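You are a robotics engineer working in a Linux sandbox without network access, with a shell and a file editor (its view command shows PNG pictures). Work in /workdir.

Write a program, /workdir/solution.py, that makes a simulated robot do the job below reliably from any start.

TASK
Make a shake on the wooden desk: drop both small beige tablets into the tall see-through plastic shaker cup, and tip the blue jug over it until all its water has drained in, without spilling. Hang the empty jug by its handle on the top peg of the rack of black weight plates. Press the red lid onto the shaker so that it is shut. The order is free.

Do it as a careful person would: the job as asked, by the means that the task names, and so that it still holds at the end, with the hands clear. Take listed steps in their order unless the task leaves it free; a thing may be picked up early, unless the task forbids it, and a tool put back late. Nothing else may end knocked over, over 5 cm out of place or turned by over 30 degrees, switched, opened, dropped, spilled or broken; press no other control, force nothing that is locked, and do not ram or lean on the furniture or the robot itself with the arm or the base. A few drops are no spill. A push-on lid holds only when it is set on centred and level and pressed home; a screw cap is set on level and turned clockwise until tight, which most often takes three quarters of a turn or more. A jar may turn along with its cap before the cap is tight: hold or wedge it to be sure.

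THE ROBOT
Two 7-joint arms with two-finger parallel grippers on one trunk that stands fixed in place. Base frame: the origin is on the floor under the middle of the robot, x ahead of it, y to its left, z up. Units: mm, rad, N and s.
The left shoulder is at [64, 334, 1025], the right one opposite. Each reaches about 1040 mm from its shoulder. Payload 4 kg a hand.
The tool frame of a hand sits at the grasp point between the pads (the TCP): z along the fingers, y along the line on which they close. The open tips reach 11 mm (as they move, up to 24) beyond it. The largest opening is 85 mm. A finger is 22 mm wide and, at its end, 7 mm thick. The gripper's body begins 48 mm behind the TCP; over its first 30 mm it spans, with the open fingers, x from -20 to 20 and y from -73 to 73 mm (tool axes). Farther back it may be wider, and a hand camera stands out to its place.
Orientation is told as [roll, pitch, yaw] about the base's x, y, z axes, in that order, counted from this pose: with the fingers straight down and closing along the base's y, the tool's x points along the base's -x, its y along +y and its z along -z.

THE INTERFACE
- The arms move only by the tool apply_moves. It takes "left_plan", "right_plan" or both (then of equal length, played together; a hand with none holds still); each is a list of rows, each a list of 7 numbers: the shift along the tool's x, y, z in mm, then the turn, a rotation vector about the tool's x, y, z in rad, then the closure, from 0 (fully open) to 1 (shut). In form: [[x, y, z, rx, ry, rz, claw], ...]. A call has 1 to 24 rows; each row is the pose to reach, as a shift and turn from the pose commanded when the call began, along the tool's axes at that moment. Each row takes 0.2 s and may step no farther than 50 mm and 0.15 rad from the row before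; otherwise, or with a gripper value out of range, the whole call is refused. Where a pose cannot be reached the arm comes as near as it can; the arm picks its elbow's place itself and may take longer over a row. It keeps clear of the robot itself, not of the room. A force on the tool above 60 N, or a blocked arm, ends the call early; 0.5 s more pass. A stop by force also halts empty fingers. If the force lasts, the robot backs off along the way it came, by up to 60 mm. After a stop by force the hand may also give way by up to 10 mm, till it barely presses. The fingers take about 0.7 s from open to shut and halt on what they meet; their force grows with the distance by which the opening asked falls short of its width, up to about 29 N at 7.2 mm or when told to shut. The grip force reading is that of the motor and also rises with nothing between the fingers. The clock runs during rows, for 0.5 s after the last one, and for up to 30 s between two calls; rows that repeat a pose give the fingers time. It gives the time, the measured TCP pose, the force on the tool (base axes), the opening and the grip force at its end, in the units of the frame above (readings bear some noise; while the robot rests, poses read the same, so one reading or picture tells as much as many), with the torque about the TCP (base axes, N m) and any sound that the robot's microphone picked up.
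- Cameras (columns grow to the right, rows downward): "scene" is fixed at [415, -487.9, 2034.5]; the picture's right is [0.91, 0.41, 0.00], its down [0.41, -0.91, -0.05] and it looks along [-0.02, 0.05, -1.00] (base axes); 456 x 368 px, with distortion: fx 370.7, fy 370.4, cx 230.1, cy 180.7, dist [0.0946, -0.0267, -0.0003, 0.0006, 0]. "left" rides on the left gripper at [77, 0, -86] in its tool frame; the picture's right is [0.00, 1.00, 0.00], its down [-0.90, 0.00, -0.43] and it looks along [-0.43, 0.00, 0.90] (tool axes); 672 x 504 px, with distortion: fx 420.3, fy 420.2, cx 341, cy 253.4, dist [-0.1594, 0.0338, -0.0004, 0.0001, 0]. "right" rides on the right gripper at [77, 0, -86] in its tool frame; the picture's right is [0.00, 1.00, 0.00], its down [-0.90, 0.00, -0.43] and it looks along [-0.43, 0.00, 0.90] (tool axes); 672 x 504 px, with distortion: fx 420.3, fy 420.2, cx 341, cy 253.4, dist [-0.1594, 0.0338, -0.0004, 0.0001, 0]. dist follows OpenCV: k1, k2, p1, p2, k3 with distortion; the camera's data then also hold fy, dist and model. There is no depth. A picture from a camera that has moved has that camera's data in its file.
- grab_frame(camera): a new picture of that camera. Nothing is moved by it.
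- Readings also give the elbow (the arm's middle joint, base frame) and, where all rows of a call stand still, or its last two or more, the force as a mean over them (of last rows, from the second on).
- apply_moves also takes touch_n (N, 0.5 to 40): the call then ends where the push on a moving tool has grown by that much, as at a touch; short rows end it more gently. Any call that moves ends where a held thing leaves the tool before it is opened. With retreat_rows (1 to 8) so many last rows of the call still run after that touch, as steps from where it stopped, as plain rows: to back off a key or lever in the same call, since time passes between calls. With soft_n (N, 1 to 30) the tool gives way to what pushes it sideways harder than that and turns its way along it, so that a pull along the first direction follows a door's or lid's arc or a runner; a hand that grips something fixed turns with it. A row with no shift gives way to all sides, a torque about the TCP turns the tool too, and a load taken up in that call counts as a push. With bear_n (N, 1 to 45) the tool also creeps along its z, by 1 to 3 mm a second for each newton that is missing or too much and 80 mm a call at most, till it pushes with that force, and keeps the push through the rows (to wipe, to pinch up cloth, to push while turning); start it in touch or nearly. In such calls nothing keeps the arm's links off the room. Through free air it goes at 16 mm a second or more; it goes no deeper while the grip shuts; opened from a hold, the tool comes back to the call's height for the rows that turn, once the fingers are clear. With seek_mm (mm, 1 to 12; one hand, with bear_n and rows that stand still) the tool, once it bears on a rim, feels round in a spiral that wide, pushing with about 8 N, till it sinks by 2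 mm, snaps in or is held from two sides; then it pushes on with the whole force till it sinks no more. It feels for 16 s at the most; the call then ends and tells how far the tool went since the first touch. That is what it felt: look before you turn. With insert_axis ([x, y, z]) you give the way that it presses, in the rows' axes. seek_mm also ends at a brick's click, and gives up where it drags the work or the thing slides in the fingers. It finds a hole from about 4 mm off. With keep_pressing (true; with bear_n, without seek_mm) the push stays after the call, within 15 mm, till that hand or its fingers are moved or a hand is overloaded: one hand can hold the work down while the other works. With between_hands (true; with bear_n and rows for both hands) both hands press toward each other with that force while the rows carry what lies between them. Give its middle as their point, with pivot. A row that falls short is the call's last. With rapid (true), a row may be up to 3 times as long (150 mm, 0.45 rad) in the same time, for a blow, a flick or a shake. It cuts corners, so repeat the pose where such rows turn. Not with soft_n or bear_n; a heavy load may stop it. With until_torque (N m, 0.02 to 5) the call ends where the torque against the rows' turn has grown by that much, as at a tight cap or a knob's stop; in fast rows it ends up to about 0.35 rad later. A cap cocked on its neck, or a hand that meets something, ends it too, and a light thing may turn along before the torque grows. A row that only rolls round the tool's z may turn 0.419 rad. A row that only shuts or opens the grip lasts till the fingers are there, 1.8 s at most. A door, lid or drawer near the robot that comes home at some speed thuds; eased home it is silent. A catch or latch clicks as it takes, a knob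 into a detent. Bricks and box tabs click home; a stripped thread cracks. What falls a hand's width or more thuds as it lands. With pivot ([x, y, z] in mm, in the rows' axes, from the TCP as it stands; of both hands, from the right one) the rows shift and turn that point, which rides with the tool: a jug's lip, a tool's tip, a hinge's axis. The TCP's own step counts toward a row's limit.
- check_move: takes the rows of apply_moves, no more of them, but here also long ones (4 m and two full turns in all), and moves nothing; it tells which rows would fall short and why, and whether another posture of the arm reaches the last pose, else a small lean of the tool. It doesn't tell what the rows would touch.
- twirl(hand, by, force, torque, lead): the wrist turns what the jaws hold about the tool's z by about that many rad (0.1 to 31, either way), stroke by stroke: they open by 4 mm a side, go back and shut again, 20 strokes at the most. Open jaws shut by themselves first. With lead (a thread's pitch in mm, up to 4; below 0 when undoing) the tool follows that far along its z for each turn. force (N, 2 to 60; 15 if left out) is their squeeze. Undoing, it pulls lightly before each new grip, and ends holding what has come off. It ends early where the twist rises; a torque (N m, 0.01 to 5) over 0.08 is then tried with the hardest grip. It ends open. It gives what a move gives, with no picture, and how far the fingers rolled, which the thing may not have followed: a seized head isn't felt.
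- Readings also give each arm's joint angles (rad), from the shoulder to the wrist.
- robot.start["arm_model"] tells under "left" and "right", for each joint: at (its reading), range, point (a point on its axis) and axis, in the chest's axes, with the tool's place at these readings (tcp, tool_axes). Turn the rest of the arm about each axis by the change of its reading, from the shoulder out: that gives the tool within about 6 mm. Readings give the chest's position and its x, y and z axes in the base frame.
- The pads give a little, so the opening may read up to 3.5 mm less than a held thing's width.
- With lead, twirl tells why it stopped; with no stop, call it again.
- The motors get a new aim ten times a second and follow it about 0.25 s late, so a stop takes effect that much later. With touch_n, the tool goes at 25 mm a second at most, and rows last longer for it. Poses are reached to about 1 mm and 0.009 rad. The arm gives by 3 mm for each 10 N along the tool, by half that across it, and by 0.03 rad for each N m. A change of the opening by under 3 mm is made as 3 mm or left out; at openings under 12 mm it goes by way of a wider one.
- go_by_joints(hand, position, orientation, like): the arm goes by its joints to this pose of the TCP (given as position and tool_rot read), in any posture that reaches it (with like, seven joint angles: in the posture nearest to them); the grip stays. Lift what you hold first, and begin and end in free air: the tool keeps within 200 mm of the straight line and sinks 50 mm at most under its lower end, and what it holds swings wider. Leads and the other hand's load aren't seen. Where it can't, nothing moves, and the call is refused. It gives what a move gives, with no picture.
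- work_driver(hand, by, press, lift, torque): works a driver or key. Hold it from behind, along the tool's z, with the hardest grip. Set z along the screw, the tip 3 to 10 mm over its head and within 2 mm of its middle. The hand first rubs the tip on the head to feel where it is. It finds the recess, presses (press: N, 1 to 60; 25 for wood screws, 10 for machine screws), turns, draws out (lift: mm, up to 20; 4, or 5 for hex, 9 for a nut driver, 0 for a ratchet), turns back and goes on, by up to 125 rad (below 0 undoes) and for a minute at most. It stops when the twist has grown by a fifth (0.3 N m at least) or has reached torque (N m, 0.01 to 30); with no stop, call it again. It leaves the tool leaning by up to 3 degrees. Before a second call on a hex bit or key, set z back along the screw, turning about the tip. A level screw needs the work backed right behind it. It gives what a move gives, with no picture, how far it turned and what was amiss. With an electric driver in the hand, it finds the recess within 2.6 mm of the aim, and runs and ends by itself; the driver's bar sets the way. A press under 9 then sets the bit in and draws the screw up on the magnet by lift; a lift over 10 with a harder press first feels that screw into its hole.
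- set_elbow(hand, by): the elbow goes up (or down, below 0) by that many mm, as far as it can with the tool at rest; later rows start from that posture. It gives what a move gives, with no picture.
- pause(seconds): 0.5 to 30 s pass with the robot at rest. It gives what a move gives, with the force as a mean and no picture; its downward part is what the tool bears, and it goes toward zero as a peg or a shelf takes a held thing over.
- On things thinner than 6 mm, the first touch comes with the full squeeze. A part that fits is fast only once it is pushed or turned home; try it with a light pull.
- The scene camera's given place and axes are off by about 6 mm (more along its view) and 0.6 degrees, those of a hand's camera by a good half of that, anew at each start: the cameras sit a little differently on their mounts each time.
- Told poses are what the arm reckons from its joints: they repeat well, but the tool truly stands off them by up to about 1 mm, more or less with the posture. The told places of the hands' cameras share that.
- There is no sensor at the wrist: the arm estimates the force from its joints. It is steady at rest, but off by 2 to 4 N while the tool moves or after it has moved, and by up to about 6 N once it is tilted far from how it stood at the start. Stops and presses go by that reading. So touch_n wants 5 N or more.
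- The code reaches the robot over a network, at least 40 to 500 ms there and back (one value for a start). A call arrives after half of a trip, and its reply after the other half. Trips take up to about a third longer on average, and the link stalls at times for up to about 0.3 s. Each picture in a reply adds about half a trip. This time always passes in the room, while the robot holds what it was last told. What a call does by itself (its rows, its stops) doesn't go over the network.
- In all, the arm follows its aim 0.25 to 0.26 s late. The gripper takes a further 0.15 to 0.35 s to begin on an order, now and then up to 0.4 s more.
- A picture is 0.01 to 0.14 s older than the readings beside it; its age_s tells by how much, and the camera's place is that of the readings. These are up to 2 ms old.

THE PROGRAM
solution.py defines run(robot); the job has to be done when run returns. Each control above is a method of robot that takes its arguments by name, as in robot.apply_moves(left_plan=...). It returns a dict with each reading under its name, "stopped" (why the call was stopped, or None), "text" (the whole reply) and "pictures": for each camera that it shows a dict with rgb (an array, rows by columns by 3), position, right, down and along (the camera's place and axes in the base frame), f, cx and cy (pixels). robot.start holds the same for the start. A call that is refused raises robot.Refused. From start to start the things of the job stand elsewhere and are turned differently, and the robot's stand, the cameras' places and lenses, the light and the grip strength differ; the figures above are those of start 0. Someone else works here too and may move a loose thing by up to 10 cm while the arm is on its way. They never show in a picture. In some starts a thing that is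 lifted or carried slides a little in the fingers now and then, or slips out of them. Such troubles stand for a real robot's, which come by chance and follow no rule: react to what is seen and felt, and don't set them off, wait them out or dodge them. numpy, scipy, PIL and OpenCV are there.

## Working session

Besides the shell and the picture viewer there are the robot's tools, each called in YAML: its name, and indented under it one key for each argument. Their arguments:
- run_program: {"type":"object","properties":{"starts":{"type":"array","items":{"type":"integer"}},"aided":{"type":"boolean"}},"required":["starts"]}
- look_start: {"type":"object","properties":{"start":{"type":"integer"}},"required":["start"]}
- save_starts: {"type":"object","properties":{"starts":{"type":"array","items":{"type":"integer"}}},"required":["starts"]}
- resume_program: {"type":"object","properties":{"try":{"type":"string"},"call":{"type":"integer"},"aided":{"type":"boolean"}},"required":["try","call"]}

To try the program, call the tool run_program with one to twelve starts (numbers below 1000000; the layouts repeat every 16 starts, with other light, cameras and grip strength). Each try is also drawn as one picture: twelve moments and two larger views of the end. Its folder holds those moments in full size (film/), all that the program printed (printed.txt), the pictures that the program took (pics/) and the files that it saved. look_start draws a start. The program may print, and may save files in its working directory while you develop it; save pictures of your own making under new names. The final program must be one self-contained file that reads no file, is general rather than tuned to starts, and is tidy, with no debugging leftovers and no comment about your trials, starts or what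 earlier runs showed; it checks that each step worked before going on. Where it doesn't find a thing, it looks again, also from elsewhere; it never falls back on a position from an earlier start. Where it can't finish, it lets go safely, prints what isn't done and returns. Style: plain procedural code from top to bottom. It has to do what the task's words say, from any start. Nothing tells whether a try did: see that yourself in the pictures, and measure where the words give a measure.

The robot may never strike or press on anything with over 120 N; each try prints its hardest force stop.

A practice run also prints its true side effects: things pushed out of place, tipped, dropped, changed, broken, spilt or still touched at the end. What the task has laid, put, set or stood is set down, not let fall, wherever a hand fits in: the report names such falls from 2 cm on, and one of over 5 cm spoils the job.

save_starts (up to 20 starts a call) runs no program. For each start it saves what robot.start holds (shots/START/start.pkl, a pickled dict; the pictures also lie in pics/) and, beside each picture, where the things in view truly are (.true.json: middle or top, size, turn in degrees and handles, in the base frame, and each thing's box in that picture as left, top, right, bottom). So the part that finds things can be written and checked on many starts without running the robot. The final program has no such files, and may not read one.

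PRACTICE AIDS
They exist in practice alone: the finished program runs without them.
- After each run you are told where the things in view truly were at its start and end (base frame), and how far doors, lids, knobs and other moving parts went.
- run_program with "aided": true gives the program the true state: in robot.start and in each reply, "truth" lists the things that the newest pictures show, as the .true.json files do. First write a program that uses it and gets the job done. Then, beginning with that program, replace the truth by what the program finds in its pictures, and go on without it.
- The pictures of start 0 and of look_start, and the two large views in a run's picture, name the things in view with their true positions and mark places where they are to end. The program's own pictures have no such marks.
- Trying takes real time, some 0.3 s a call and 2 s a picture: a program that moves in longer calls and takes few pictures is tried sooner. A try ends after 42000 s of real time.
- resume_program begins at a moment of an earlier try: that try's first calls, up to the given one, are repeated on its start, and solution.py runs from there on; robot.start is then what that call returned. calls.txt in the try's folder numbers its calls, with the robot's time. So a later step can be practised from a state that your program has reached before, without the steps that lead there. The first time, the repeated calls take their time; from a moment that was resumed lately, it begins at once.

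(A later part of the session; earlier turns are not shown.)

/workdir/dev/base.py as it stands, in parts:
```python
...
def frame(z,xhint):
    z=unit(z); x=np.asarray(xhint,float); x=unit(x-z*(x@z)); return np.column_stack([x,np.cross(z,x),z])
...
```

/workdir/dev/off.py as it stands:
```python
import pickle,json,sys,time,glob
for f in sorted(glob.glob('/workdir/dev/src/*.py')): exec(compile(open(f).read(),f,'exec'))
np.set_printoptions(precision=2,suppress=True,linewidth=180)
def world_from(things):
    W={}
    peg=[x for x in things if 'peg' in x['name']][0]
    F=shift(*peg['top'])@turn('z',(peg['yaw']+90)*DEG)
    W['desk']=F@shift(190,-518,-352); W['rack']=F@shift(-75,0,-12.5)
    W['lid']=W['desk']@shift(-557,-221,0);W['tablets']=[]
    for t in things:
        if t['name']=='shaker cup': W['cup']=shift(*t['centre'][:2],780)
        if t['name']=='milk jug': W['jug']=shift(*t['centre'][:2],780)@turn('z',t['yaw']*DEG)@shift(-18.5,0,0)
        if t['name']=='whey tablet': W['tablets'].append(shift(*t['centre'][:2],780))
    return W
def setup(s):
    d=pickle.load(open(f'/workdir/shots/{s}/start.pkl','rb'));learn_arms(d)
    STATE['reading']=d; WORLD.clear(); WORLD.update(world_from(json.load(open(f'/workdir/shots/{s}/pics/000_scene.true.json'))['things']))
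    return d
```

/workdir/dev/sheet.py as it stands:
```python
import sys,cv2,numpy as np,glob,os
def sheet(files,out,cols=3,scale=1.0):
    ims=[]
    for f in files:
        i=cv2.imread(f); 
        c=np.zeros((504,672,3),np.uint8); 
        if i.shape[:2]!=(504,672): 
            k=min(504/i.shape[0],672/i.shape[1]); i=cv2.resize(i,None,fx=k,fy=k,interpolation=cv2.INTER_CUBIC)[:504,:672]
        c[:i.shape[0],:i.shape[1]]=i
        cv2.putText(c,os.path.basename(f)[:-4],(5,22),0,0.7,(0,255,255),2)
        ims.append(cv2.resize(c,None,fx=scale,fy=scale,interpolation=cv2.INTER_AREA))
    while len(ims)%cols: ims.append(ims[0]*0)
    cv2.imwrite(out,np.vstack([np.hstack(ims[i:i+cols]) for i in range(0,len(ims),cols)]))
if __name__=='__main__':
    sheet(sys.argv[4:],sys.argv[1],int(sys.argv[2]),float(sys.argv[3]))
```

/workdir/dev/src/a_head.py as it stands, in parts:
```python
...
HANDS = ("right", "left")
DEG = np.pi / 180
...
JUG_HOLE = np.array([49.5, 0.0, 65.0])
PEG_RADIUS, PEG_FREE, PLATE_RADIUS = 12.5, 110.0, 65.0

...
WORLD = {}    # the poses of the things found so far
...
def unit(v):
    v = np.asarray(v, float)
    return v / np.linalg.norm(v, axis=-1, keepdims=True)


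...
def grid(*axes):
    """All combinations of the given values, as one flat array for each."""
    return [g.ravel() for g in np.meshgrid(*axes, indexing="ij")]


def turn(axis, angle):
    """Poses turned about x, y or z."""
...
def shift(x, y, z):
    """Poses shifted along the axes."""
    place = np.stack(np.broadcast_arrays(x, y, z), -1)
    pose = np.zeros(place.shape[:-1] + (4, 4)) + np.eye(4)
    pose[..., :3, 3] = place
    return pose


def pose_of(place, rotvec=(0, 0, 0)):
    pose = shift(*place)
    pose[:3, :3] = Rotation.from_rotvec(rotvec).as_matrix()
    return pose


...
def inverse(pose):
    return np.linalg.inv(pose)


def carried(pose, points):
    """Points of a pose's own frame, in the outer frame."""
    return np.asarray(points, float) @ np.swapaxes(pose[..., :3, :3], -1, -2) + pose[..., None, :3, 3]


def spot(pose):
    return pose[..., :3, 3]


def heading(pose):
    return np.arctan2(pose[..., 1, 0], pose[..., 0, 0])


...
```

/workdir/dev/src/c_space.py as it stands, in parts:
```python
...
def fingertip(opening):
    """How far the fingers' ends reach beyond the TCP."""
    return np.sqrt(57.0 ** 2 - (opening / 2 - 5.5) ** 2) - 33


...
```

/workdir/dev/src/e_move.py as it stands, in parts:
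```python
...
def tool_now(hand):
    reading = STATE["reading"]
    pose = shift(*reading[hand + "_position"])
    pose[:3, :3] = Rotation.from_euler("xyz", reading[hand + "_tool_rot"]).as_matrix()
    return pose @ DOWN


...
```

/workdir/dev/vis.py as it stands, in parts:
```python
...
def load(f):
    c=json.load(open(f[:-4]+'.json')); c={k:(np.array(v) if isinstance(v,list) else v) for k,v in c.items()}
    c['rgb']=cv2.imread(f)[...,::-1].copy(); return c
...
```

View /tmp/a.png

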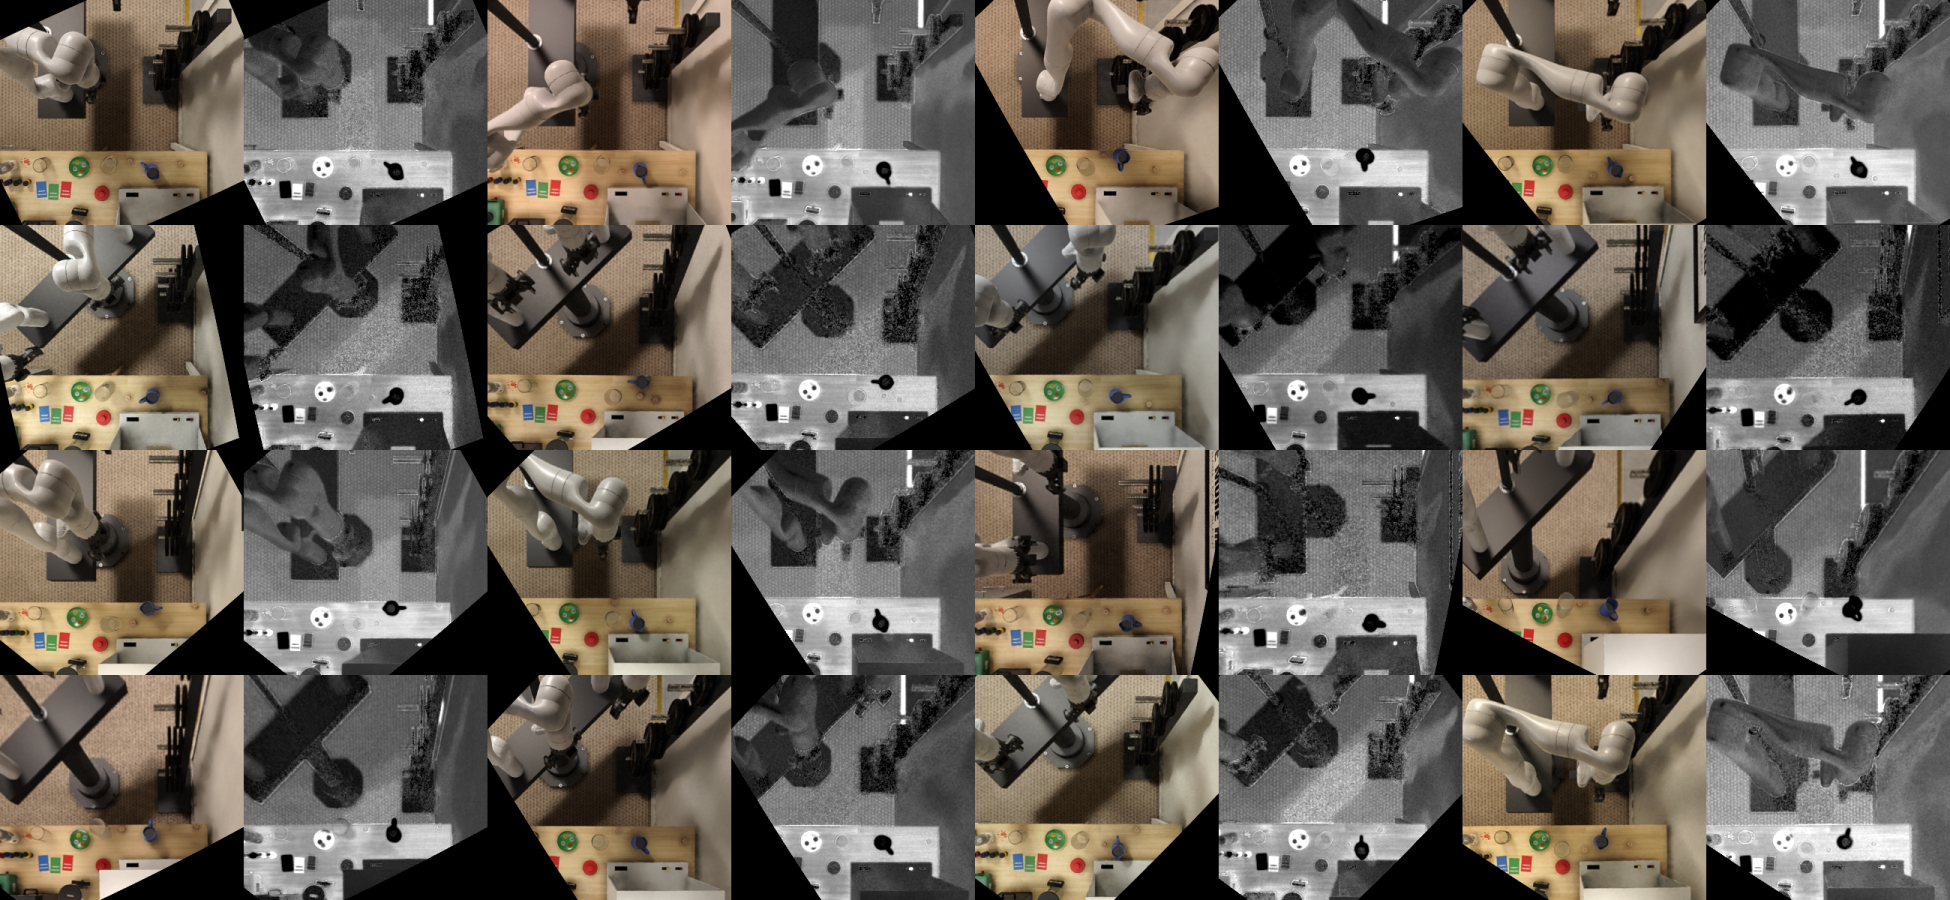

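```bash
cd /workdir; cat > dev/src/f_see.py <<'EOF'
# ---------------------------------------------------------------- pictures

def view_of(picture):
    """A picture freed of its lens's distortion (NaN where it shows nothing), with its camera."""
    lens = np.array([[picture["f"], 0, picture["cx"]], [0, picture.get("fy", picture["f"]), picture["cy"]], [0, 0, 1]])
    plain = lens + [[0, 0, 50], [0, 0, 40], [0, 0, 0]]
    rows, columns = picture["rgb"].shape[:2]
    maps = cv2.initUndistortRectifyMap(lens, np.array(picture.get("dist", np.zeros(5)), float), None, plain,
                                       (columns + 100, rows + 80), cv2.CV_32FC1)
    pose = np.eye(4)
    pose[:3] = np.transpose([picture[key] for key in ("right", "down", "along", "position")])
    rgb = cv2.remap(picture["rgb"].astype(np.float32), *maps, cv2.INTER_CUBIC, borderValue=(np.nan,) * 3)
    return {"rgb": rgb, "lens": plain, "pose": pose, "covers": []}


def pixels(view, points):
    local = (np.asarray(points, float) - spot(view["pose"])) @ view["pose"][:3, :3] @ view["lens"].T
    return np.clip(local[..., :2] / np.maximum(local[..., 2:], 1e-3), -9999, 9999)


def at_height(view, places, z):
    """Where the rays through pixels meet a level plane."""
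    rays = np.insert(np.asarray(places, float), 2, 1, -1) @ inverse(view["lens"]).T @ view["pose"][:3, :3].T
    return spot(view["pose"]) + rays * (z - spot(view["pose"])[2]) / rays[..., 2:]


def sample(image, places):
    places = places.astype(np.float32)
    return cv2.remap(image, places[..., 0], places[..., 1], cv2.INTER_LINEAR, borderValue=(np.nan,) * 4)


def painted(view, pieces):
    """A mask of convex pieces."""
    mask = np.zeros(view["rgb"].shape[:2], np.uint8)
    for piece in pieces:
        cv2.fillConvexPoly(mask, cv2.convexHull((16 * pixels(view, piece)).astype(np.int32)), 1, shift=4)
    return mask


def flattened(view, frame, xs, ys):
    """The picture as it lies on a frame's x-y plane, without what the hand covers."""
    points = np.stack(np.meshgrid(xs, ys), -1) @ frame[:3, :2].T + spot(frame)
    return sample(np.where(painted(view, view["covers"])[..., None], np.float32(np.nan), view["rgb"]),
                  pixels(view, points))


def slopes(image, blur):
    smooth = cv2.GaussianBlur(image, (2 * int(2 * blur) + 1,) * 2, blur)
    return [np.nan_to_num(g) for g in np.gradient(smooth, axis=(1, 0))]


def outline(view, pieces, covers=()):
    """Points on the visible outline of convex pieces, and its outward directions in the picture."""
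    points, outward = [], []
    for piece in pieces:
        flat = pixels(view, piece)
        hull = cv2.convexHull(flat.astype(np.float32), returnPoints=False)[:, 0]
        first, last = hull, np.roll(hull, -1)
        along = flat[last] - flat[first]
        counts = np.clip(np.linalg.norm(along, axis=1) / 4, 1, 60).astype(int)
        edge = np.repeat(np.arange(len(hull)), counts)
        share = (np.arange(len(edge)) - (np.cumsum(counts) - counts)[edge] + 0.5) / counts[edge]
        points.append(piece[first][edge] + share[:, None] * (piece[last] - piece[first])[edge])
        outward.append(unit(along[edge, ::-1] * [1, -1]))
    points, outward = np.vstack(points), np.vstack(outward)
    flat = pixels(view, points)[:, None]
    own = sample(painted(view, pieces).astype(np.float32), flat + 1.2 * outward[:, None])[:, 0]
    hidden = sample(painted(view, [*covers, *view["covers"]]) + 0 * view["rgb"][..., 0], flat)[:, 0]
    seen = (own < 0.5) & (hidden < 0.5)
    return points[seen], outward[seen]


def edges_near(view, points, outward, colour, reach):
    """The strongest edge across the outline at each point: its pixel and its strength. With a colour,
    only edges count where that colour falls off outward."""
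    steps = np.arange(-reach - 1, reach + 1.1, 0.5)
    flat = pixels(view, points)
    lines = sample(view["rgb"], flat[:, None] + steps[:, None] * outward[:, None])
    fall = np.nan_to_num(lines[:, :-4] - lines[:, 4:])
    strength = np.linalg.norm(fall, axis=-1) if colour is None else fall @ np.float32(colour)
    best = np.argmax(strength[:, 1:-1] * (1 - 0.4 * (steps[3:-3] / reach) ** 2), 1) + 1
    before, peak, after = (strength[np.arange(len(best)), best + k] for k in (-1, 0, 1))
    finer = np.clip((after - before) / np.maximum(4 * (2 * peak - before - after), 1e-3), -0.25, 0.25)
    return flat + (steps[best + 2] + finer)[:, None] * outward, np.where(peak >= np.maximum(before, after), peak, 0)


def fit(views, kind, guess, spread, reaches=(12, 6, 3), covers=()):
    """The pose near a guess at which a thing's outline lies on the edges in the pictures, and the share
    of the outline that does. The spread tells how far each of the six freedoms may plausibly be off."""
    pieces, colour, least = LOOKS[kind]
    spread = np.array(spread, float)
    free, pose = np.zeros(6), guess

    def moved(free):
        return guess @ pose_of(free[:3] * spread[:3], free[3:] * spread[3:] * DEG)

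    def misses(free):
        return np.concatenate([((pixels(view, carried(moved(free), own)) - found) * outward).sum(1)
                               for view, own, outward, found in marks])

    for reach in reaches:
        marks, total = [], 0
        for view in views:
            points, outward = outline(view, [carried(pose, piece) for piece in pieces], covers)
            if len(points):
                found, strength = edges_near(view, points, outward, colour, reach)
                good = strength > least
                marks.append((view, carried(inverse(pose), points[good]), outward[good], found[good]))
                total += len(points)
        if total < 20:
            return guess, 0.0
        for _ in range(6):
            miss = misses(free)
            slope = np.stack([(misses(free + step) - miss) * 1000 for step in np.eye(6) / 1000], 1)
            weighted = slope.T * 0.2 / (1 + (3 * miss / reach) ** 2) ** 2
            free = free - np.linalg.solve(weighted @ slope + np.eye(6), weighted @ miss + free)
        pose = moved(free)
    return pose, (np.abs(misses(free)) < 1.5).sum() / total


# ---------------------------------------------------------------- how the things look

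def circle(radius, z, count=48):
    angle = np.arange(count) * 2 * np.pi / count
    return np.stack([radius * np.cos(angle), radius * np.sin(angle), z + 0 * angle], 1)


def joined(sections):
    """Convex pieces between each cross-section and the next."""
    return [np.vstack(pair) for pair in zip(sections, sections[1:])]


def lathe(*profile):
    return joined([circle(radius, z) for radius, z in profile])


def box(xs, ys, zs):
    return np.stack(grid(xs, ys, zs), 1).astype(float)


def find_desk(views):
    """The desk's frame, from the two straight edges at which the colour of its wood ends."""
    axis = np.arange(-1300, 1300, 4.0)
    places, falls = [], []
    for view in views:
        rgb = flattened(view, shift(0, 0, DESK_HEIGHT), axis, axis)
        wood = np.clip((rgb[..., 1] - rgb[..., 2]) / (rgb[..., 1] + 60), 0, 0.3) ** 2
        fall = -np.stack(slopes(wood, 1.5), -1)
        edge = np.linalg.norm(fall, axis=-1) > 0.0015
        places.append(np.stack(np.meshgrid(axis, axis), -1)[edge])
        falls.append(fall[edge])
    places, falls = np.vstack(places), np.vstack(falls)

    def longest(angle, allowed):
        outward = np.array([np.cos(angle), np.sin(angle)])
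        some = allowed(places @ outward) & (unit(falls) @ outward > 0.94)
        offsets, weights = places[some] @ outward, np.minimum(falls[some] @ outward, 0.006)
        votes = np.convolve(np.histogram(offsets, 2000, (-2000, 2000), weights=weights)[0], np.hanning(11), "same")
        return votes.max(), 2.0 * np.argmax(votes) - 1999, angle

    front = max(longest(angle, lambda offset: offset < -200) for angle in np.arange(0, 360, 1.0) * DEG)
    front = max(longest(angle, lambda offset: offset < -200) for angle in front[2] + np.arange(-1, 1, 0.1) * DEG)
    inside = front[1] - places @ [np.cos(front[2]), np.sin(front[2])]
    end = longest(front[2] - np.pi / 2, lambda offset: (inside > 0) & (inside < 170))
    print(round(front[0], 2), round(end[0], 2))
    return turn("z", end[2]) @ shift(end[1], front[1], DESK_HEIGHT)
EOF
sed -i 's/^PEG_RADIUS, PEG_FREE, PLATE_RADIUS = 12.5, 110.0, 65.0/PEG_RADIUS, PEG_FREE, PLATE_RADIUS = 12.5, 110.0, 65.0\nDESK_HEIGHT, PEG_HEIGHT = 780.0, 1119.5/' dev/src/a_head.py
cat > /tmp/y.py <<'EOF'
exec(open('/workdir/dev/off.py').read())
for s in range(16):
    d=setup(s); t=time.time(); v=view_of(d['pictures']['scene']); D=find_desk([v])
    E=inverse(WORLD['desk'])@D
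    print(s,{p['model'] for p in d['pictures'].values()},spot(E).round(),round(heading(E)/DEG,1),round(time.time()-t,1),d['pictures']['right']['dist'],d['pictures']['right']['f'],d['pictures']['scene']['dist'])
EOF
python3 /tmp/y.py
```

```text
3.36 0.57
0 {'radial'} [ 8. -1.  0.] 0.0 0.3 [-0.16  0.03 -0.    0.    0.  ] 420.3 [ 0.09 -0.03 -0.    0.    0.  ]
2.55 0.55
1 {'radial'} [11. -0.  0.] -0.5 0.3 [-0.16  0.03 -0.    0.    0.  ] 420.3 [ 0.09 -0.03 -0.    0.    0.  ]
2.3 0.59
2 {'radial'} [13. -2.  0.] -0.8 0.2 [-0.16  0.03 -0.    0.    0.  ] 420.3 [ 0.09 -0.03 -0.    0.    0.  ]
3.14 0.59
3 {'radial'} [11.  6.  0.] 0.1 0.2 [-0.16  0.03 -0.    0.    0.  ] 420.3 [ 0.09 -0.03 -0.    0.    0.  ]
2.51 0.51
4 {'radial'} [9. 1. 0.] -0.5 0.2 [-0.16  0.03 -0.    0.    0.  ] 420.3 [ 0.09 -0.03 -0.    0.    0.  ]
3.27 0.58
5 {'radial'} [-9. -2.  0.] -0.5 0.2 [-0.16  0.03 -0.    0.    0.  ] 420.3 [ 0.09 -0.03 -0.    0.    0.  ]
2.51 0.58
6 {'radial'} [1. 3. 0.] -0.4 0.2 [-0.16  0.03 -0.    0.    0.  ] 420.3 [ 0.09 -0.03 -0.    0.    0.  ]
3.92 0.5
7 {'radial'} [ -0. -11.   0.] 0.4 0.2 [-0.16  0.03 -0.    0.    0.  ] 420.3 [ 0.09 -0.03 -0.    0.    0.  ]
3.57 0.25
8 {'radial'} [ -0. -12.   0.] -0.2 0.2 [-0.16  0.03 -0.    0.    0.  ] 420.3 [ 0.09 -0.03 -0.    0.    0.  ]
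3.07 0.6
9 {'radial'} [10. 13.  0.] 0.0 0.2 [-0.16  0.03 -0.    0.    0.  ] 420.3 [ 0.09 -0.03 -0.    0.    0.  ]
4.37 0.59
10 {'radial'} [ 1. 14.  0.] 0.1 0.4 [-0.16  0.03 -0.    0.    0.  ] 420.3 [ 0.09 -0.03 -0.    0.    0.  ]
2.6 0.61
11 {'radial'} [ 0. 12.  0.] -0.0 0.2 [-0.16  0.03 -0.    0.    0.  ] 420.3 [ 0.09 -0.03 -0.    0.    0.  ]
3.66 0.32
12 {'radial'} [5. 9. 0.] 0.5 0.3 [-0.16  0.03 -0.    0.    0.  ] 420.3 [ 0.09 -0.03 -0.    0.    0.  ]
2.88 0.58
13 {'radial'} [ 4. -7.  0.] -0.6 0.2 [-0.16  0.03 -0.    0.    0.  ] 420.3 [ 0.09 -0.03 -0.    0.    0.  ]
3.57 0.18
14 {'radial'} [-380.   11.    0.] -0.0 0.2 [-0.16  0.03 -0.    0.    0.  ] 420.3 [ 0.09 -0.03 -0.    0.    0.  ]
3.81 0.6
15 {'radial'} [-12.   6.   0.] 0.4 0.3 [-0.16  0.03 -0.    0.    0.  ] 420.3 [ 0.09 -0.03 -0.    0.    0.  ]
```

```bash
cd /workdir; python3 - <<'EOF'
p='dev/src/f_see.py'
s=open(p).read()
a=s.index('    inside = front[1] - places')
s=s[:a]+'''    outward = np.array([np.cos(front[2]), np.sin(front[2])])
    inside = front[1] - places @ outward
    on_front = (np.abs(inside) < 5) & (falls @ outward > 0.003)
    last = np.percentile(places[on_front] @ [outward[1], -outward[0]], 97)
    end = longest(front[2] - np.pi / 2, lambda offset: (inside > 0) & (inside < 170) & (offset > last - 20))
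    print(round(front[0], 2), round(end[0], 2), round(end[1] - last))
    return turn("z", end[2]) @ shift(end[1] if end[0] > 0.08 else last, front[1], DESK_HEIGHT)


def along_peg(pieces):
    return [carried(turn("y", np.pi / 2), piece) for piece in pieces]


PLATES = [piece - [0, 0, 2.5] for x in (PEG_FREE, 136) for piece in along_peg(lathe((PLATE_RADIUS, x), (PLATE_RADIUS, x + 14)))]
POST = [box((150, 200), (-25, 25), (-200, 130))]


def find_rack(views):
    """Where along the wall the black post and the top plates stand out most from what is round them."""
    poses = WORLD["desk"] @ shift(*grid(np.arange(-305, -220, 20), np.arange(150, 1000, 10), [PEG_HEIGHT - DESK_HEIGHT]))
    scores = np.zeros(len(poses))
    for view in views:
        dark = np.clip(1.4 - view["rgb"].mean(-1) / 60, 0, 1)
        for i, pose in enumerate(poses):
            points, outward = outline(view, [carried(pose, piece) for piece in PLATES + POST])
            if len(points) > 20:
                across = pixels(view, points)[:, None] + np.array([-5, -2, 2, 5])[:, None] * outward[:, None]
                scores[i] += np.nansum(sample(dark, across) @ [1, 1, -0.7, -0.7]) / len(points)
    o=np.argmax(scores); far=np.linalg.norm(spot(poses)-spot(poses[o]),axis=1)>70
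    print(scores.max().round(2), scores[far].max().round(2))
    return poses[np.argmax(scores)]
'''
open(p,'w').write(s)
EOF
cat > /tmp/y.py <<'EOF'
exec(open('/workdir/dev/off.py').read())
for s in range(16):
    d=setup(s); t=time.time(); v=view_of(d['pictures']['scene']); D=find_desk([v])
    E=inverse(WORLD['desk'])@D; WORLD['desk']=D
    R=inverse(WORLD['rack'])@find_rack([v])
    print(s,spot(E).round(),round(heading(E)/DEG,1),spot(R).round(),round(time.time()-t,1))
EOF
python3 /tmp/y.py | paste - - -
```

```text
3.36 0.57 41	1.07 0.55	0 [ 8. -1.  0.] 0.0 [8. 1. 0.] 0.4
2.55 0.55 29	1.16 0.52	1 [11. -0.  0.] -0.5 [15. -6.  0.] 0.4
2.3 0.59 16	1.4 0.47	2 [13. -2.  0.] -0.8 [20.  4.  0.] 0.4
3.14 0.59 32	1.5 0.64	3 [11.  6.  0.] 0.1 [10.  8.  0.] 0.4
2.51 0.51 27	0.69 0.65	4 [9. 1. 0.] -0.5 [  11. -195.    0.] 0.4
3.27 0.58 28	1.26 0.99	5 [-9. -2.  0.] -0.5 [-4. -7.  0.] 0.4
2.51 0.58 23	1.33 0.44	6 [1. 3. 0.] -0.4 [5. 7. 0.] 0.4
3.92 0.5 47	0.89 0.72	7 [ -0. -11.   0.] 0.4 [ -4. -21.   0.] 0.5
3.57 0.25 34	1.0 0.95	8 [ -0. -12.   0.] -0.2 [-19. -79.   0.] 0.4
3.07 0.6 29	1.4 0.61	9 [10. 13.  0.] 0.0 [10.  5.  0.] 0.4
4.37 0.59 51	0.92 0.68	10 [ 1. 14.  0.] 0.1 [ 0. -4.  0.] 0.6
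2.6 0.61 22	1.6 1.0	11 [ 0. 12.  0.] -0.0 [20. 24.  0.] 0.4
3.66 0.32 46	1.06 0.97	12 [5. 9. 0.] 0.5 [0. 8. 0.] 0.5
2.88 0.58 24	1.33 0.58	13 [ 4. -7.  0.] -0.6 [ 9. -2.  0.] 0.4
3.57 0.0 27	1.04 0.9	14 [-36.  11.   0.] -0.0 [4. 3. 0.] 0.4
3.81 0.6 27	1.5 0.71	15 [-12.   6.   0.] 0.4 [-16.  -4.   0.] 0.5
```

```bash
cd /workdir; cat > /tmp/y.py <<'EOF'
exec(open('/workdir/dev/off.py').read())
seen=set()
for s in range(16):
    d=setup(s); R=inverse(WORLD['rack'])
    print(s,[carried(inverse(WORLD['desk']),[d[h+'_position']])[0].round() for h in HANDS])
    for c in ('scene','left','right'):
        for t in json.load(open(f'shots/{s}/pics/000_{c}.true.json'))['things']:
            if 'plate' in t['name']: seen.add((t['name'],tuple((carried(R,[t.get('centre',t.get('top'))])[0]/2).round()*2),tuple(t['size'])))
for x in sorted(seen): print(x[0],[float(a) for a in x[1]],x[2])
EOF
python3 /tmp/y.py; python3 dev/sheet.py /tmp/a.png 3 1 runs/004_start12/pics/031_left.png shots/0/pics/000_left.png shots/2/pics/000_right.png shots/4/pics/000_scene.png shots/8/pics/000_scene.png shots/4/pics/000_right.png
```

```text
0 [array([-529.,  286.,  452.]), array([-450.,  601.,  422.])]
1 [array([-523.,  241.,  456.]), array([-366.,  570.,  422.])]
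2 [array([-412.,  234.,  423.]), array([-400.,  610.,  422.])]
3 [array([-423.,  174.,  422.]), array([-400.,  557.,  422.])]
4 [array([-707.,  128.,  422.]), array([-419.,  369.,  422.])]
5 [array([-674.,  226.,  453.]), array([-471.,  366.,  422.])]
6 [array([-760.,  217.,  456.]), array([-511.,  382.,  422.])]
7 [array([-728.,  174.,  423.]), array([-478.,  393.,  456.])]
8 [array([-427.,  171.,  422.]), array([-403.,  532.,  422.])]
9 [array([-514.,  192.,  422.]), array([-449.,  634.,  458.])]
10 [array([-530.,  235.,  471.]), array([-455.,  519.,  422.])]
11 [array([-725.,  226.,  423.]), array([-502.,  397.,  422.])]
12 [array([-790.,  222.,  422.]), array([-548.,  402.,  422.])]
13 [array([-663.,  229.,  422.]), array([-450.,  398.,  422.])]
14 [array([-706.,  268.,  452.]), array([-453.,  444.,  422.])]
15 [array([-420.,  126.,  422.]), array([-404.,  473.,  422.])]
plate tree top peg [74.0, -0.0, 12.0] (25.0, 150.0)
plate tree top peg [76.0, 0.0, 12.0] (25.0, 150.0)
weight plate [108.0, 0.0, -222.0] (160.0, 160.0, 20.0)
weight plate [116.0, 0.0, -2.0] (130.0, 130.0, 14.0)
weight plate [118.0, -0.0, -2.0] (130.0, 130.0, 14.0)
weight plate [140.0, 0.0, -222.0] (160.0, 160.0, 20.0)
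weight plate [142.0, -0.0, -2.0] (130.0, 130.0, 14.0)
weight plate [144.0, 0.0, -2.0] (130.0, 130.0, 14.0)
```

View /tmp/a.png

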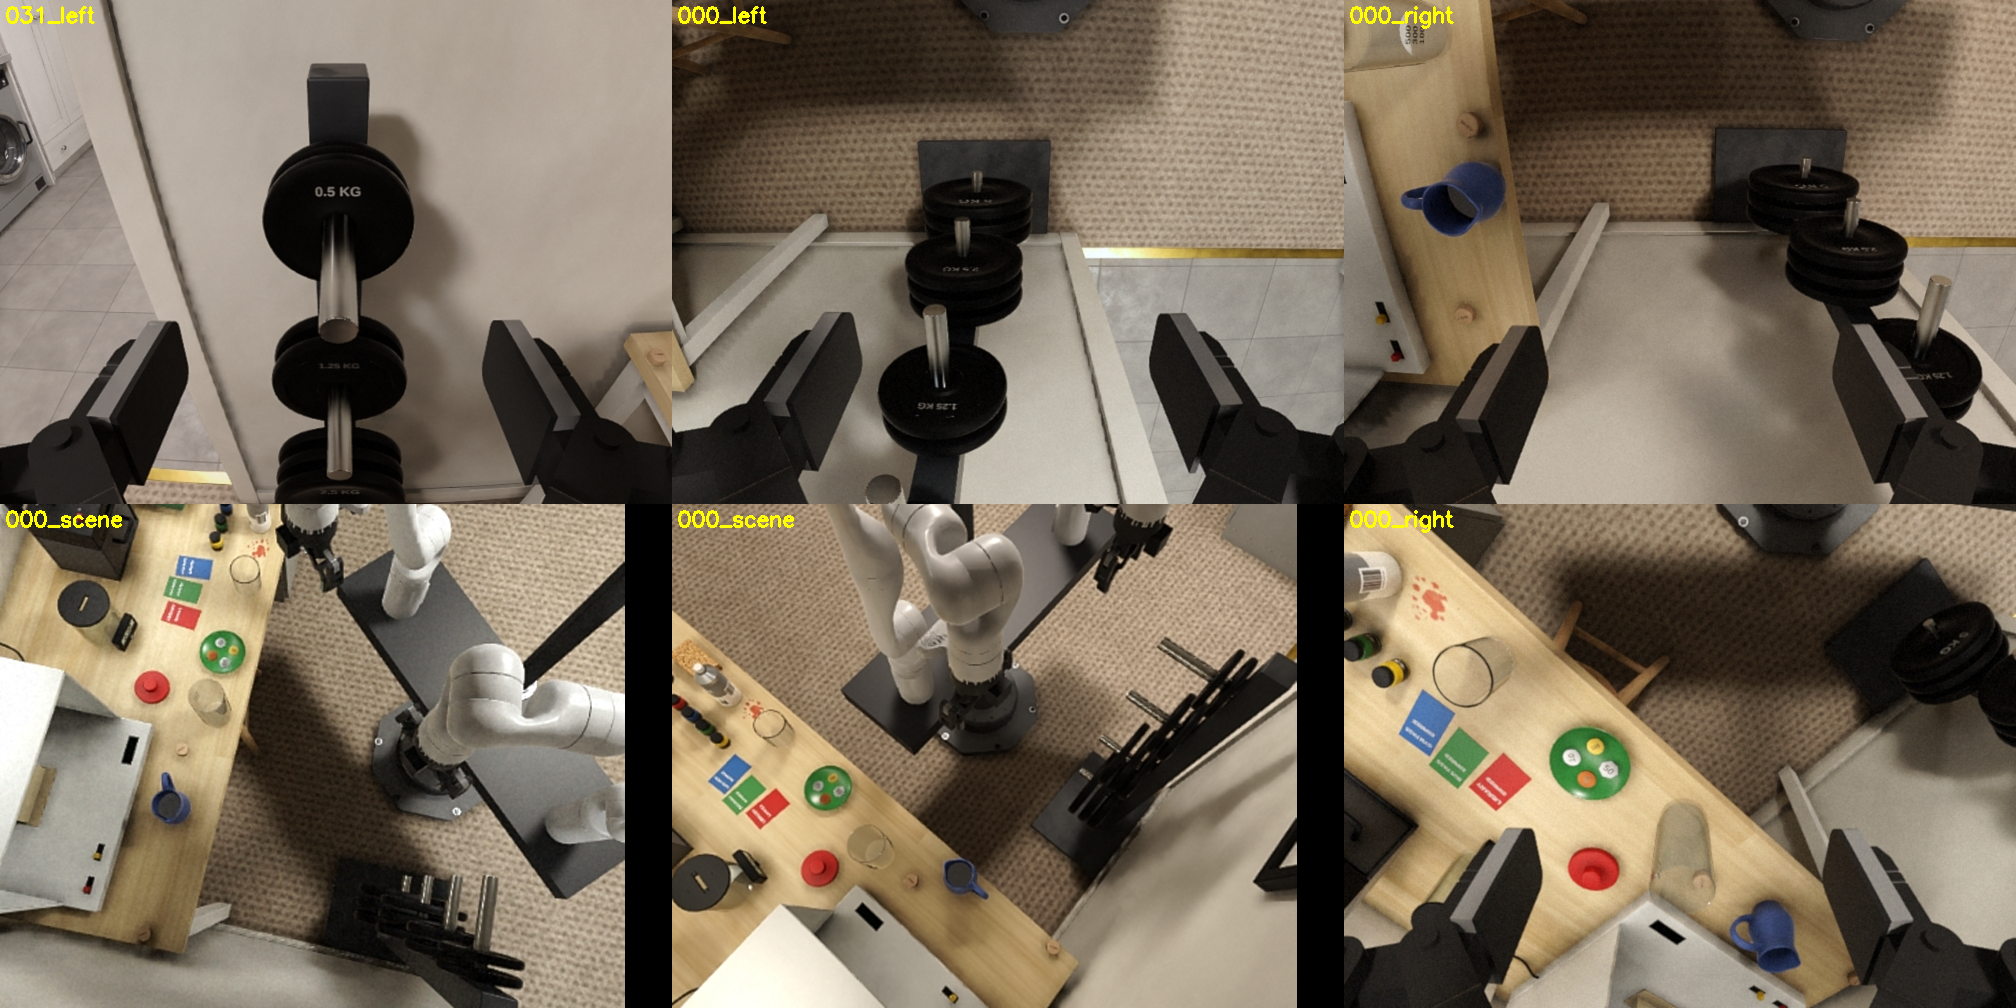

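```bash
cd /workdir; cat >> dev/off.py <<'EOF'
def loadv(f):
    c=json.load(open(f[:-4]+'.json')); c['rgb']=cv2.imread(f)[...,::-1].copy(); return view_of(c)
CAM=np.eye(4); CAM[:3,:3]=np.transpose([[0,1,0],[-0.9,0,-0.43],[-0.43,0,0.9]]); CAM[:3,3]=[77,0,-86]
def draw(v,items,crop=None,k=1,gain=1):
    im=np.clip(np.nan_to_num(v['rgb'])*gain,0,255)[...,::-1].astype(np.uint8)
    x0,y0,x1,y1=crop or (0,0,im.shape[1],im.shape[0])
    M=np.array([[k,0,-k*x0],[0,k,-k*y0]],float)
    im=cv2.warpAffine(im,M,(int((x1-x0)*k),int((y1-y0)*k)),flags=cv2.INTER_CUBIC)
    for pts,col in items:
        for p in (pixels(v,pts) if len(pts) else []):
            u,w=int(round((p[0]-x0)*k)),int(round((p[1]-y0)*k))
            if 0<=u<im.shape[1] and 0<=w<im.shape[0]: im[w:w+2,u:u+2]=col
    return im
def tile(ims,cols,out='/tmp/a.png'):
    H=max(i.shape[0] for i in ims);W=max(i.shape[1] for i in ims)
    ims=[np.pad(i,((0,H-i.shape[0]),(0,W-i.shape[1]),(0,0))) for i in ims]
    while len(ims)%cols: ims.append(ims[0]*0)
    cv2.imwrite(out,np.vstack([np.hstack(ims[i:i+cols]) for i in range(0,len(ims),cols)]))
def placed(pose,pieces): return [carried(pose,p) for p in pieces]
EOF
cat > /tmp/y.py <<'EOF'
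exec(open('/workdir/dev/off.py').read())
def stack(r,x0,x1,z): return [p+[0,0,z] for p in along_peg(lathe((r,x0),(r,x1)))]
RACK=PLATES+[box((150,200),(-25,25),(-1100,130))]+stack(80,98,150,-222.5)+stack(100,64,150,-442.5)+stack(115,52,150,-662.5)+[box((-30,260),(-150,150),(-1119,-1100))]
ims=[]
for s,c in ((0,'left'),(2,'right'),(4,'right'),(8,'scene'),(4,'scene'),(11,'scene')):
    d=setup(s); v=view_of(d['pictures'][c])
    ims.append(draw(v,[(outline(v,placed(WORLD['rack'],RACK))[0],(0,255,0))],k=0.86 if c!='scene' else 1.15,gain=1.6))
tile(ims,3)
EOF
python3 /tmp/y.py
```

```text
(no output)
```

View /tmp/a.png

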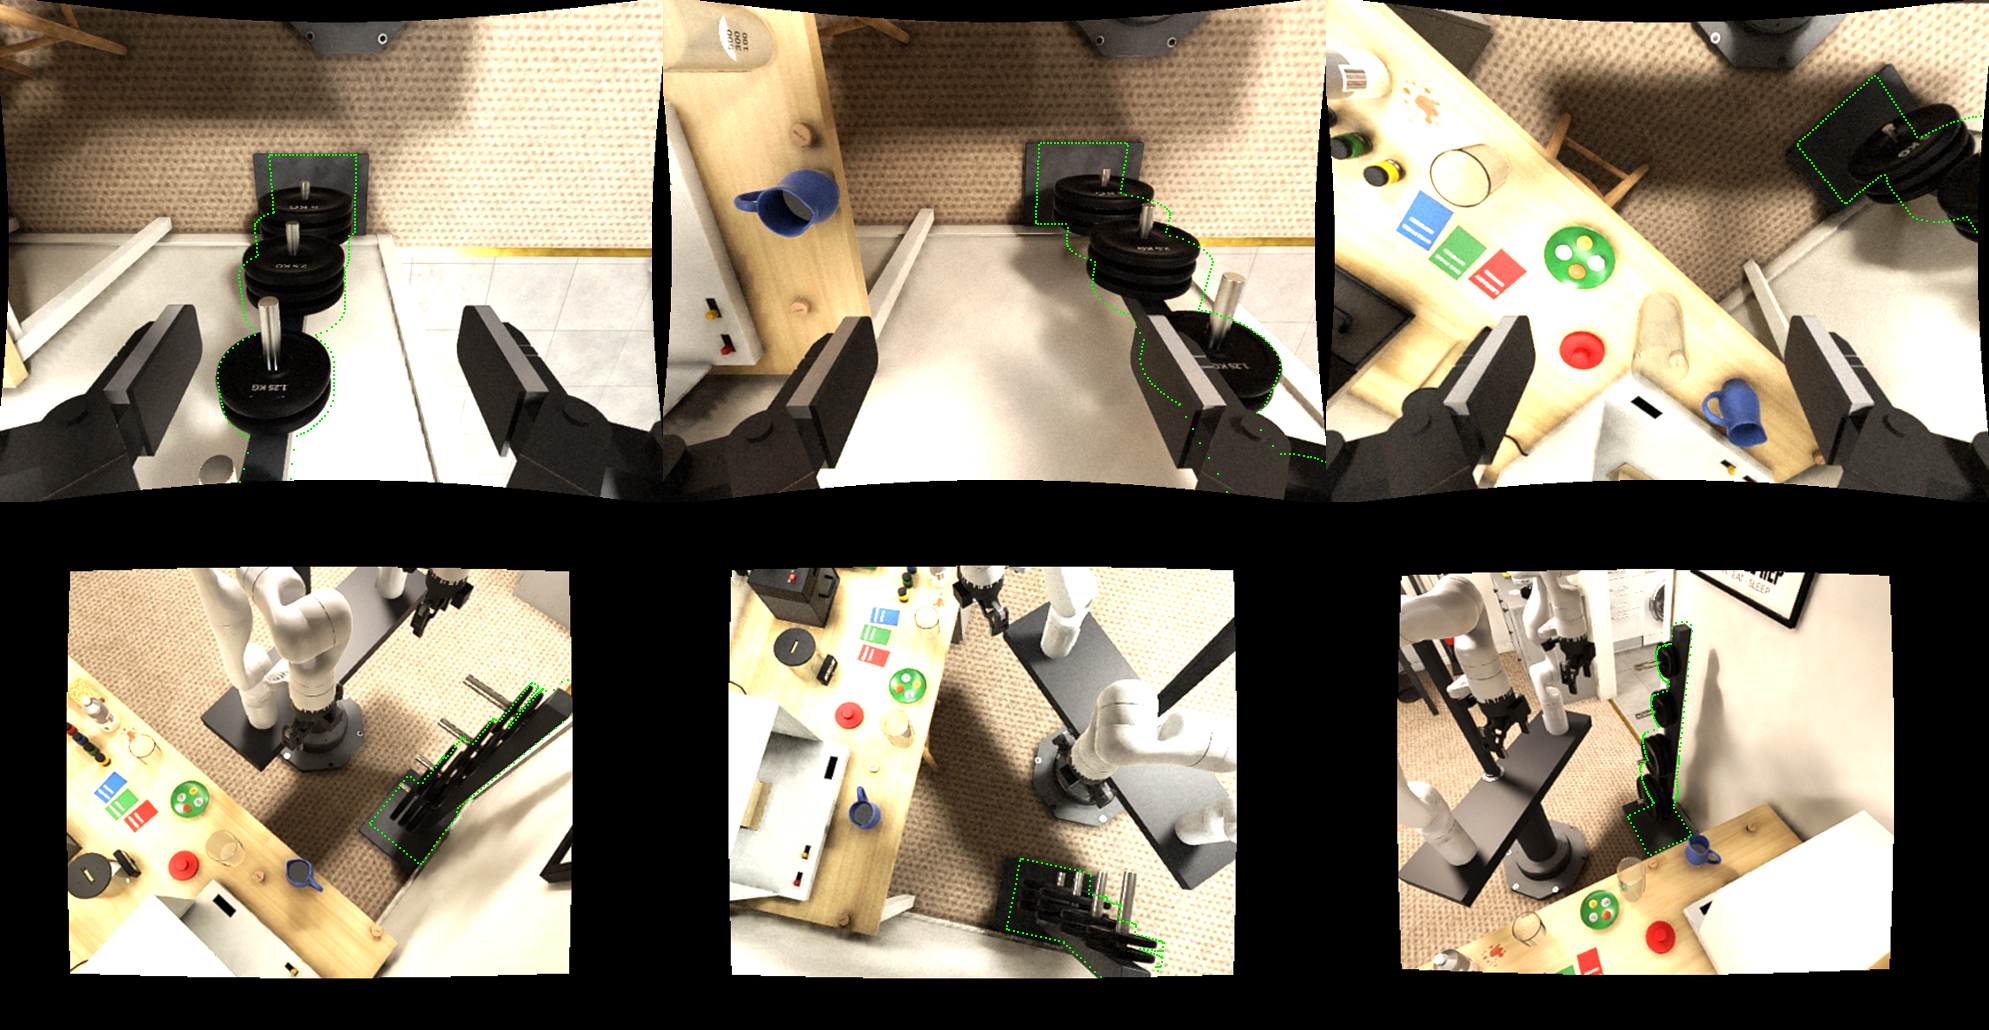

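```bash
cd /workdir; cat > /tmp/y.py <<'EOF'
exec(open('/workdir/dev/off.py').read())
def stack(r,x0,x1,z): return [p+[0,0,z] for p in along_peg(lathe((r,x0),(r,x1)))]
def fingers_shape(o):
    y,tip=o/2,fingertip(o)
    pads=[box((-11,11),(s*y,s*(y+7)),(tip-38,tip)) for s in (-1,1)]
    cov=[np.vstack([box((-13,13),(s*(y+4),s*(y+15)),(tip-12,)),box((-21,21),(s*(y-3),s*(y+30)),(tip-44,))]) for s in (-1,1)]
    cov+=[np.vstack([box((-21,21),(s*(y-3),s*(y+30)),(tip-44,)),box((-21,21),(s*15,s*75),(-62,))]) for s in (-1,1)]
    return pads,cov
LOOKS={}
ims=[];res=[]
for s in range(16):
  for h in HANDS:
    d=setup(s); v=view_of(d['pictures'][h]); T=tool_now(h)
    pads,cov=fingers_shape(85.0)
    LOOKS['pads']=(pads,(-.33,-.33,-.33),8)
    P,share=fit([v],'pads',T,(3,3,3,0,0,0),(14,8,4,3),placed(T,cov))
    e=spot(inverse(T)@P); res.append(e); print(s,h,d[h+'_opening'],e,round(share,2),spot(inverse(T)@v['pose']))
    if s<3: ims.append(draw(v,[(outline(v,placed(P,pads),placed(T,cov))[0],(0,255,0)),(outline(v,placed(T,cov))[0],(0,0,255))],crop=(80,320,720,560),k=1.55,gain=1.8))
print(np.mean(res,0),np.median(res,0),np.std(res,0))
tile(ims,2)
EOF
python3 /tmp/y.py
```

```text
0 right 85.3 [-0.48 -0.82  0.07] 0.36 [ 75.47   0.2  -87.05]
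0 left 85.3 [ 4.24 -1.07 -0.18] 0.51 [ 76.7   1.3 -85.6]
1 right 85.1 [-2.61 -0.14  6.28] 0.2 [ 75.5   0.4 -86.7]
1 left 85.1 [-1.11  3.2   0.94] 0.63 [ 76.4    1.3  -85.85]
2 right 85.3 [-0.4   1.8  -1.67] 0.6 [ 75.7   0.3 -86.6]
2 left 85.3 [ 1.04  2.02 -1.24] 0.4 [ 76.67   1.72 -85.44]
3 right 85.2 [ 0.72  0.74 -6.14] 0.62 [ 75.8   0.3 -86.9]
3 left 85.2 [-4.86  1.82  2.89] 0.65 [ 76.4   1.4 -85.4]
4 right 85.3 [-1.32 -0.51 -0.07] 0.66 [ 75.6   0.5 -86.5]
4 left 85.3 [-2.24  1.44  2.44] 0.41 [ 76.43   1.5  -85.65]
5 right 85.3 [-0.61  1.15 -0.7 ] 0.38 [ 75.1   0.6 -86.8]
5 left 85.3 [ 1.03 -1.13  0.23] 0.12 [ 76.6    1.25 -85.8 ]
6 right 85.1 [-3.93 -1.09  2.5 ] 0.64 [ 75.5   0.3 -86.9]
6 left 85.1 [0.83 1.8  0.24] 0.26 [ 76.5   1.4 -85.5]
7 right 85.1 [-1.51  0.64  3.01] 0.45 [ 75.8   0.5 -86.7]
7 left 85.1 [-1.08 -0.79  2.62] 0.41 [ 76.33   1.27 -85.55]
8 right 85.1 [-0.84  1.89  2.95] 0.53 [ 75.6   0.5 -86.9]
8 left 85.1 [ 1.5  -2.04 -4.04] 0.59 [ 76.5   1.2 -85.4]
9 right 85.2 [-4.04  0.7   2.31] 0.66 [ 75.9   0.3 -86.8]
9 left 85.2 [ 1.96 -0.28 -0.15] 0.57 [ 76.3    1.55 -85.5 ]
10 right 85.2 [-4.17  0.38  2.33] 0.45 [ 75.42   0.52 -86.85]
10 left 85.2 [-0.74  2.7   3.31] 0.4 [ 76.6    1.27 -85.4 ]
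11 right 85.2 [4.06 1.28 0.01] 0.58 [ 75.8   0.4 -86.3]
11 left 85.2 [ 0.91 -1.69  1.02] 0.57 [ 76.5    1.25 -85.6 ]
12 right 85.2 [-1.47 -1.11 -2.82] 0.63 [ 75.67   0.5  -86.75]
12 left 85.2 [ 4.02 -0.56 -3.38] 0.53 [ 76.6    1.15 -85.5 ]
13 right 85.0 [ 0.54  2.28 -2.72] 0.54 [ 75.6    0.27 -86.7 ]
13 left 85.0 [ 0.04  0.66 -0.66] 0.31 [ 76.5    1.15 -85.5 ]
14 right 85.2 [ 1.16 -2.27 -0.02] 0.54 [ 75.39   0.65 -87.03]
14 left 85.2 [-0.33 -0.02  6.45] 0.64 [ 76.9   1.1 -85.6]
15 right 85.3 [-0.61 -2.51  2.31] 0.62 [ 75.6   0.7 -86.7]
15 left 85.3 [ 1.82  1.22 -1.81] 0.6 [ 76.6   1.3 -85.7]
[-0.27  0.3   0.51] [-0.44  0.51  0.15] [2.23 1.49 2.72]
```

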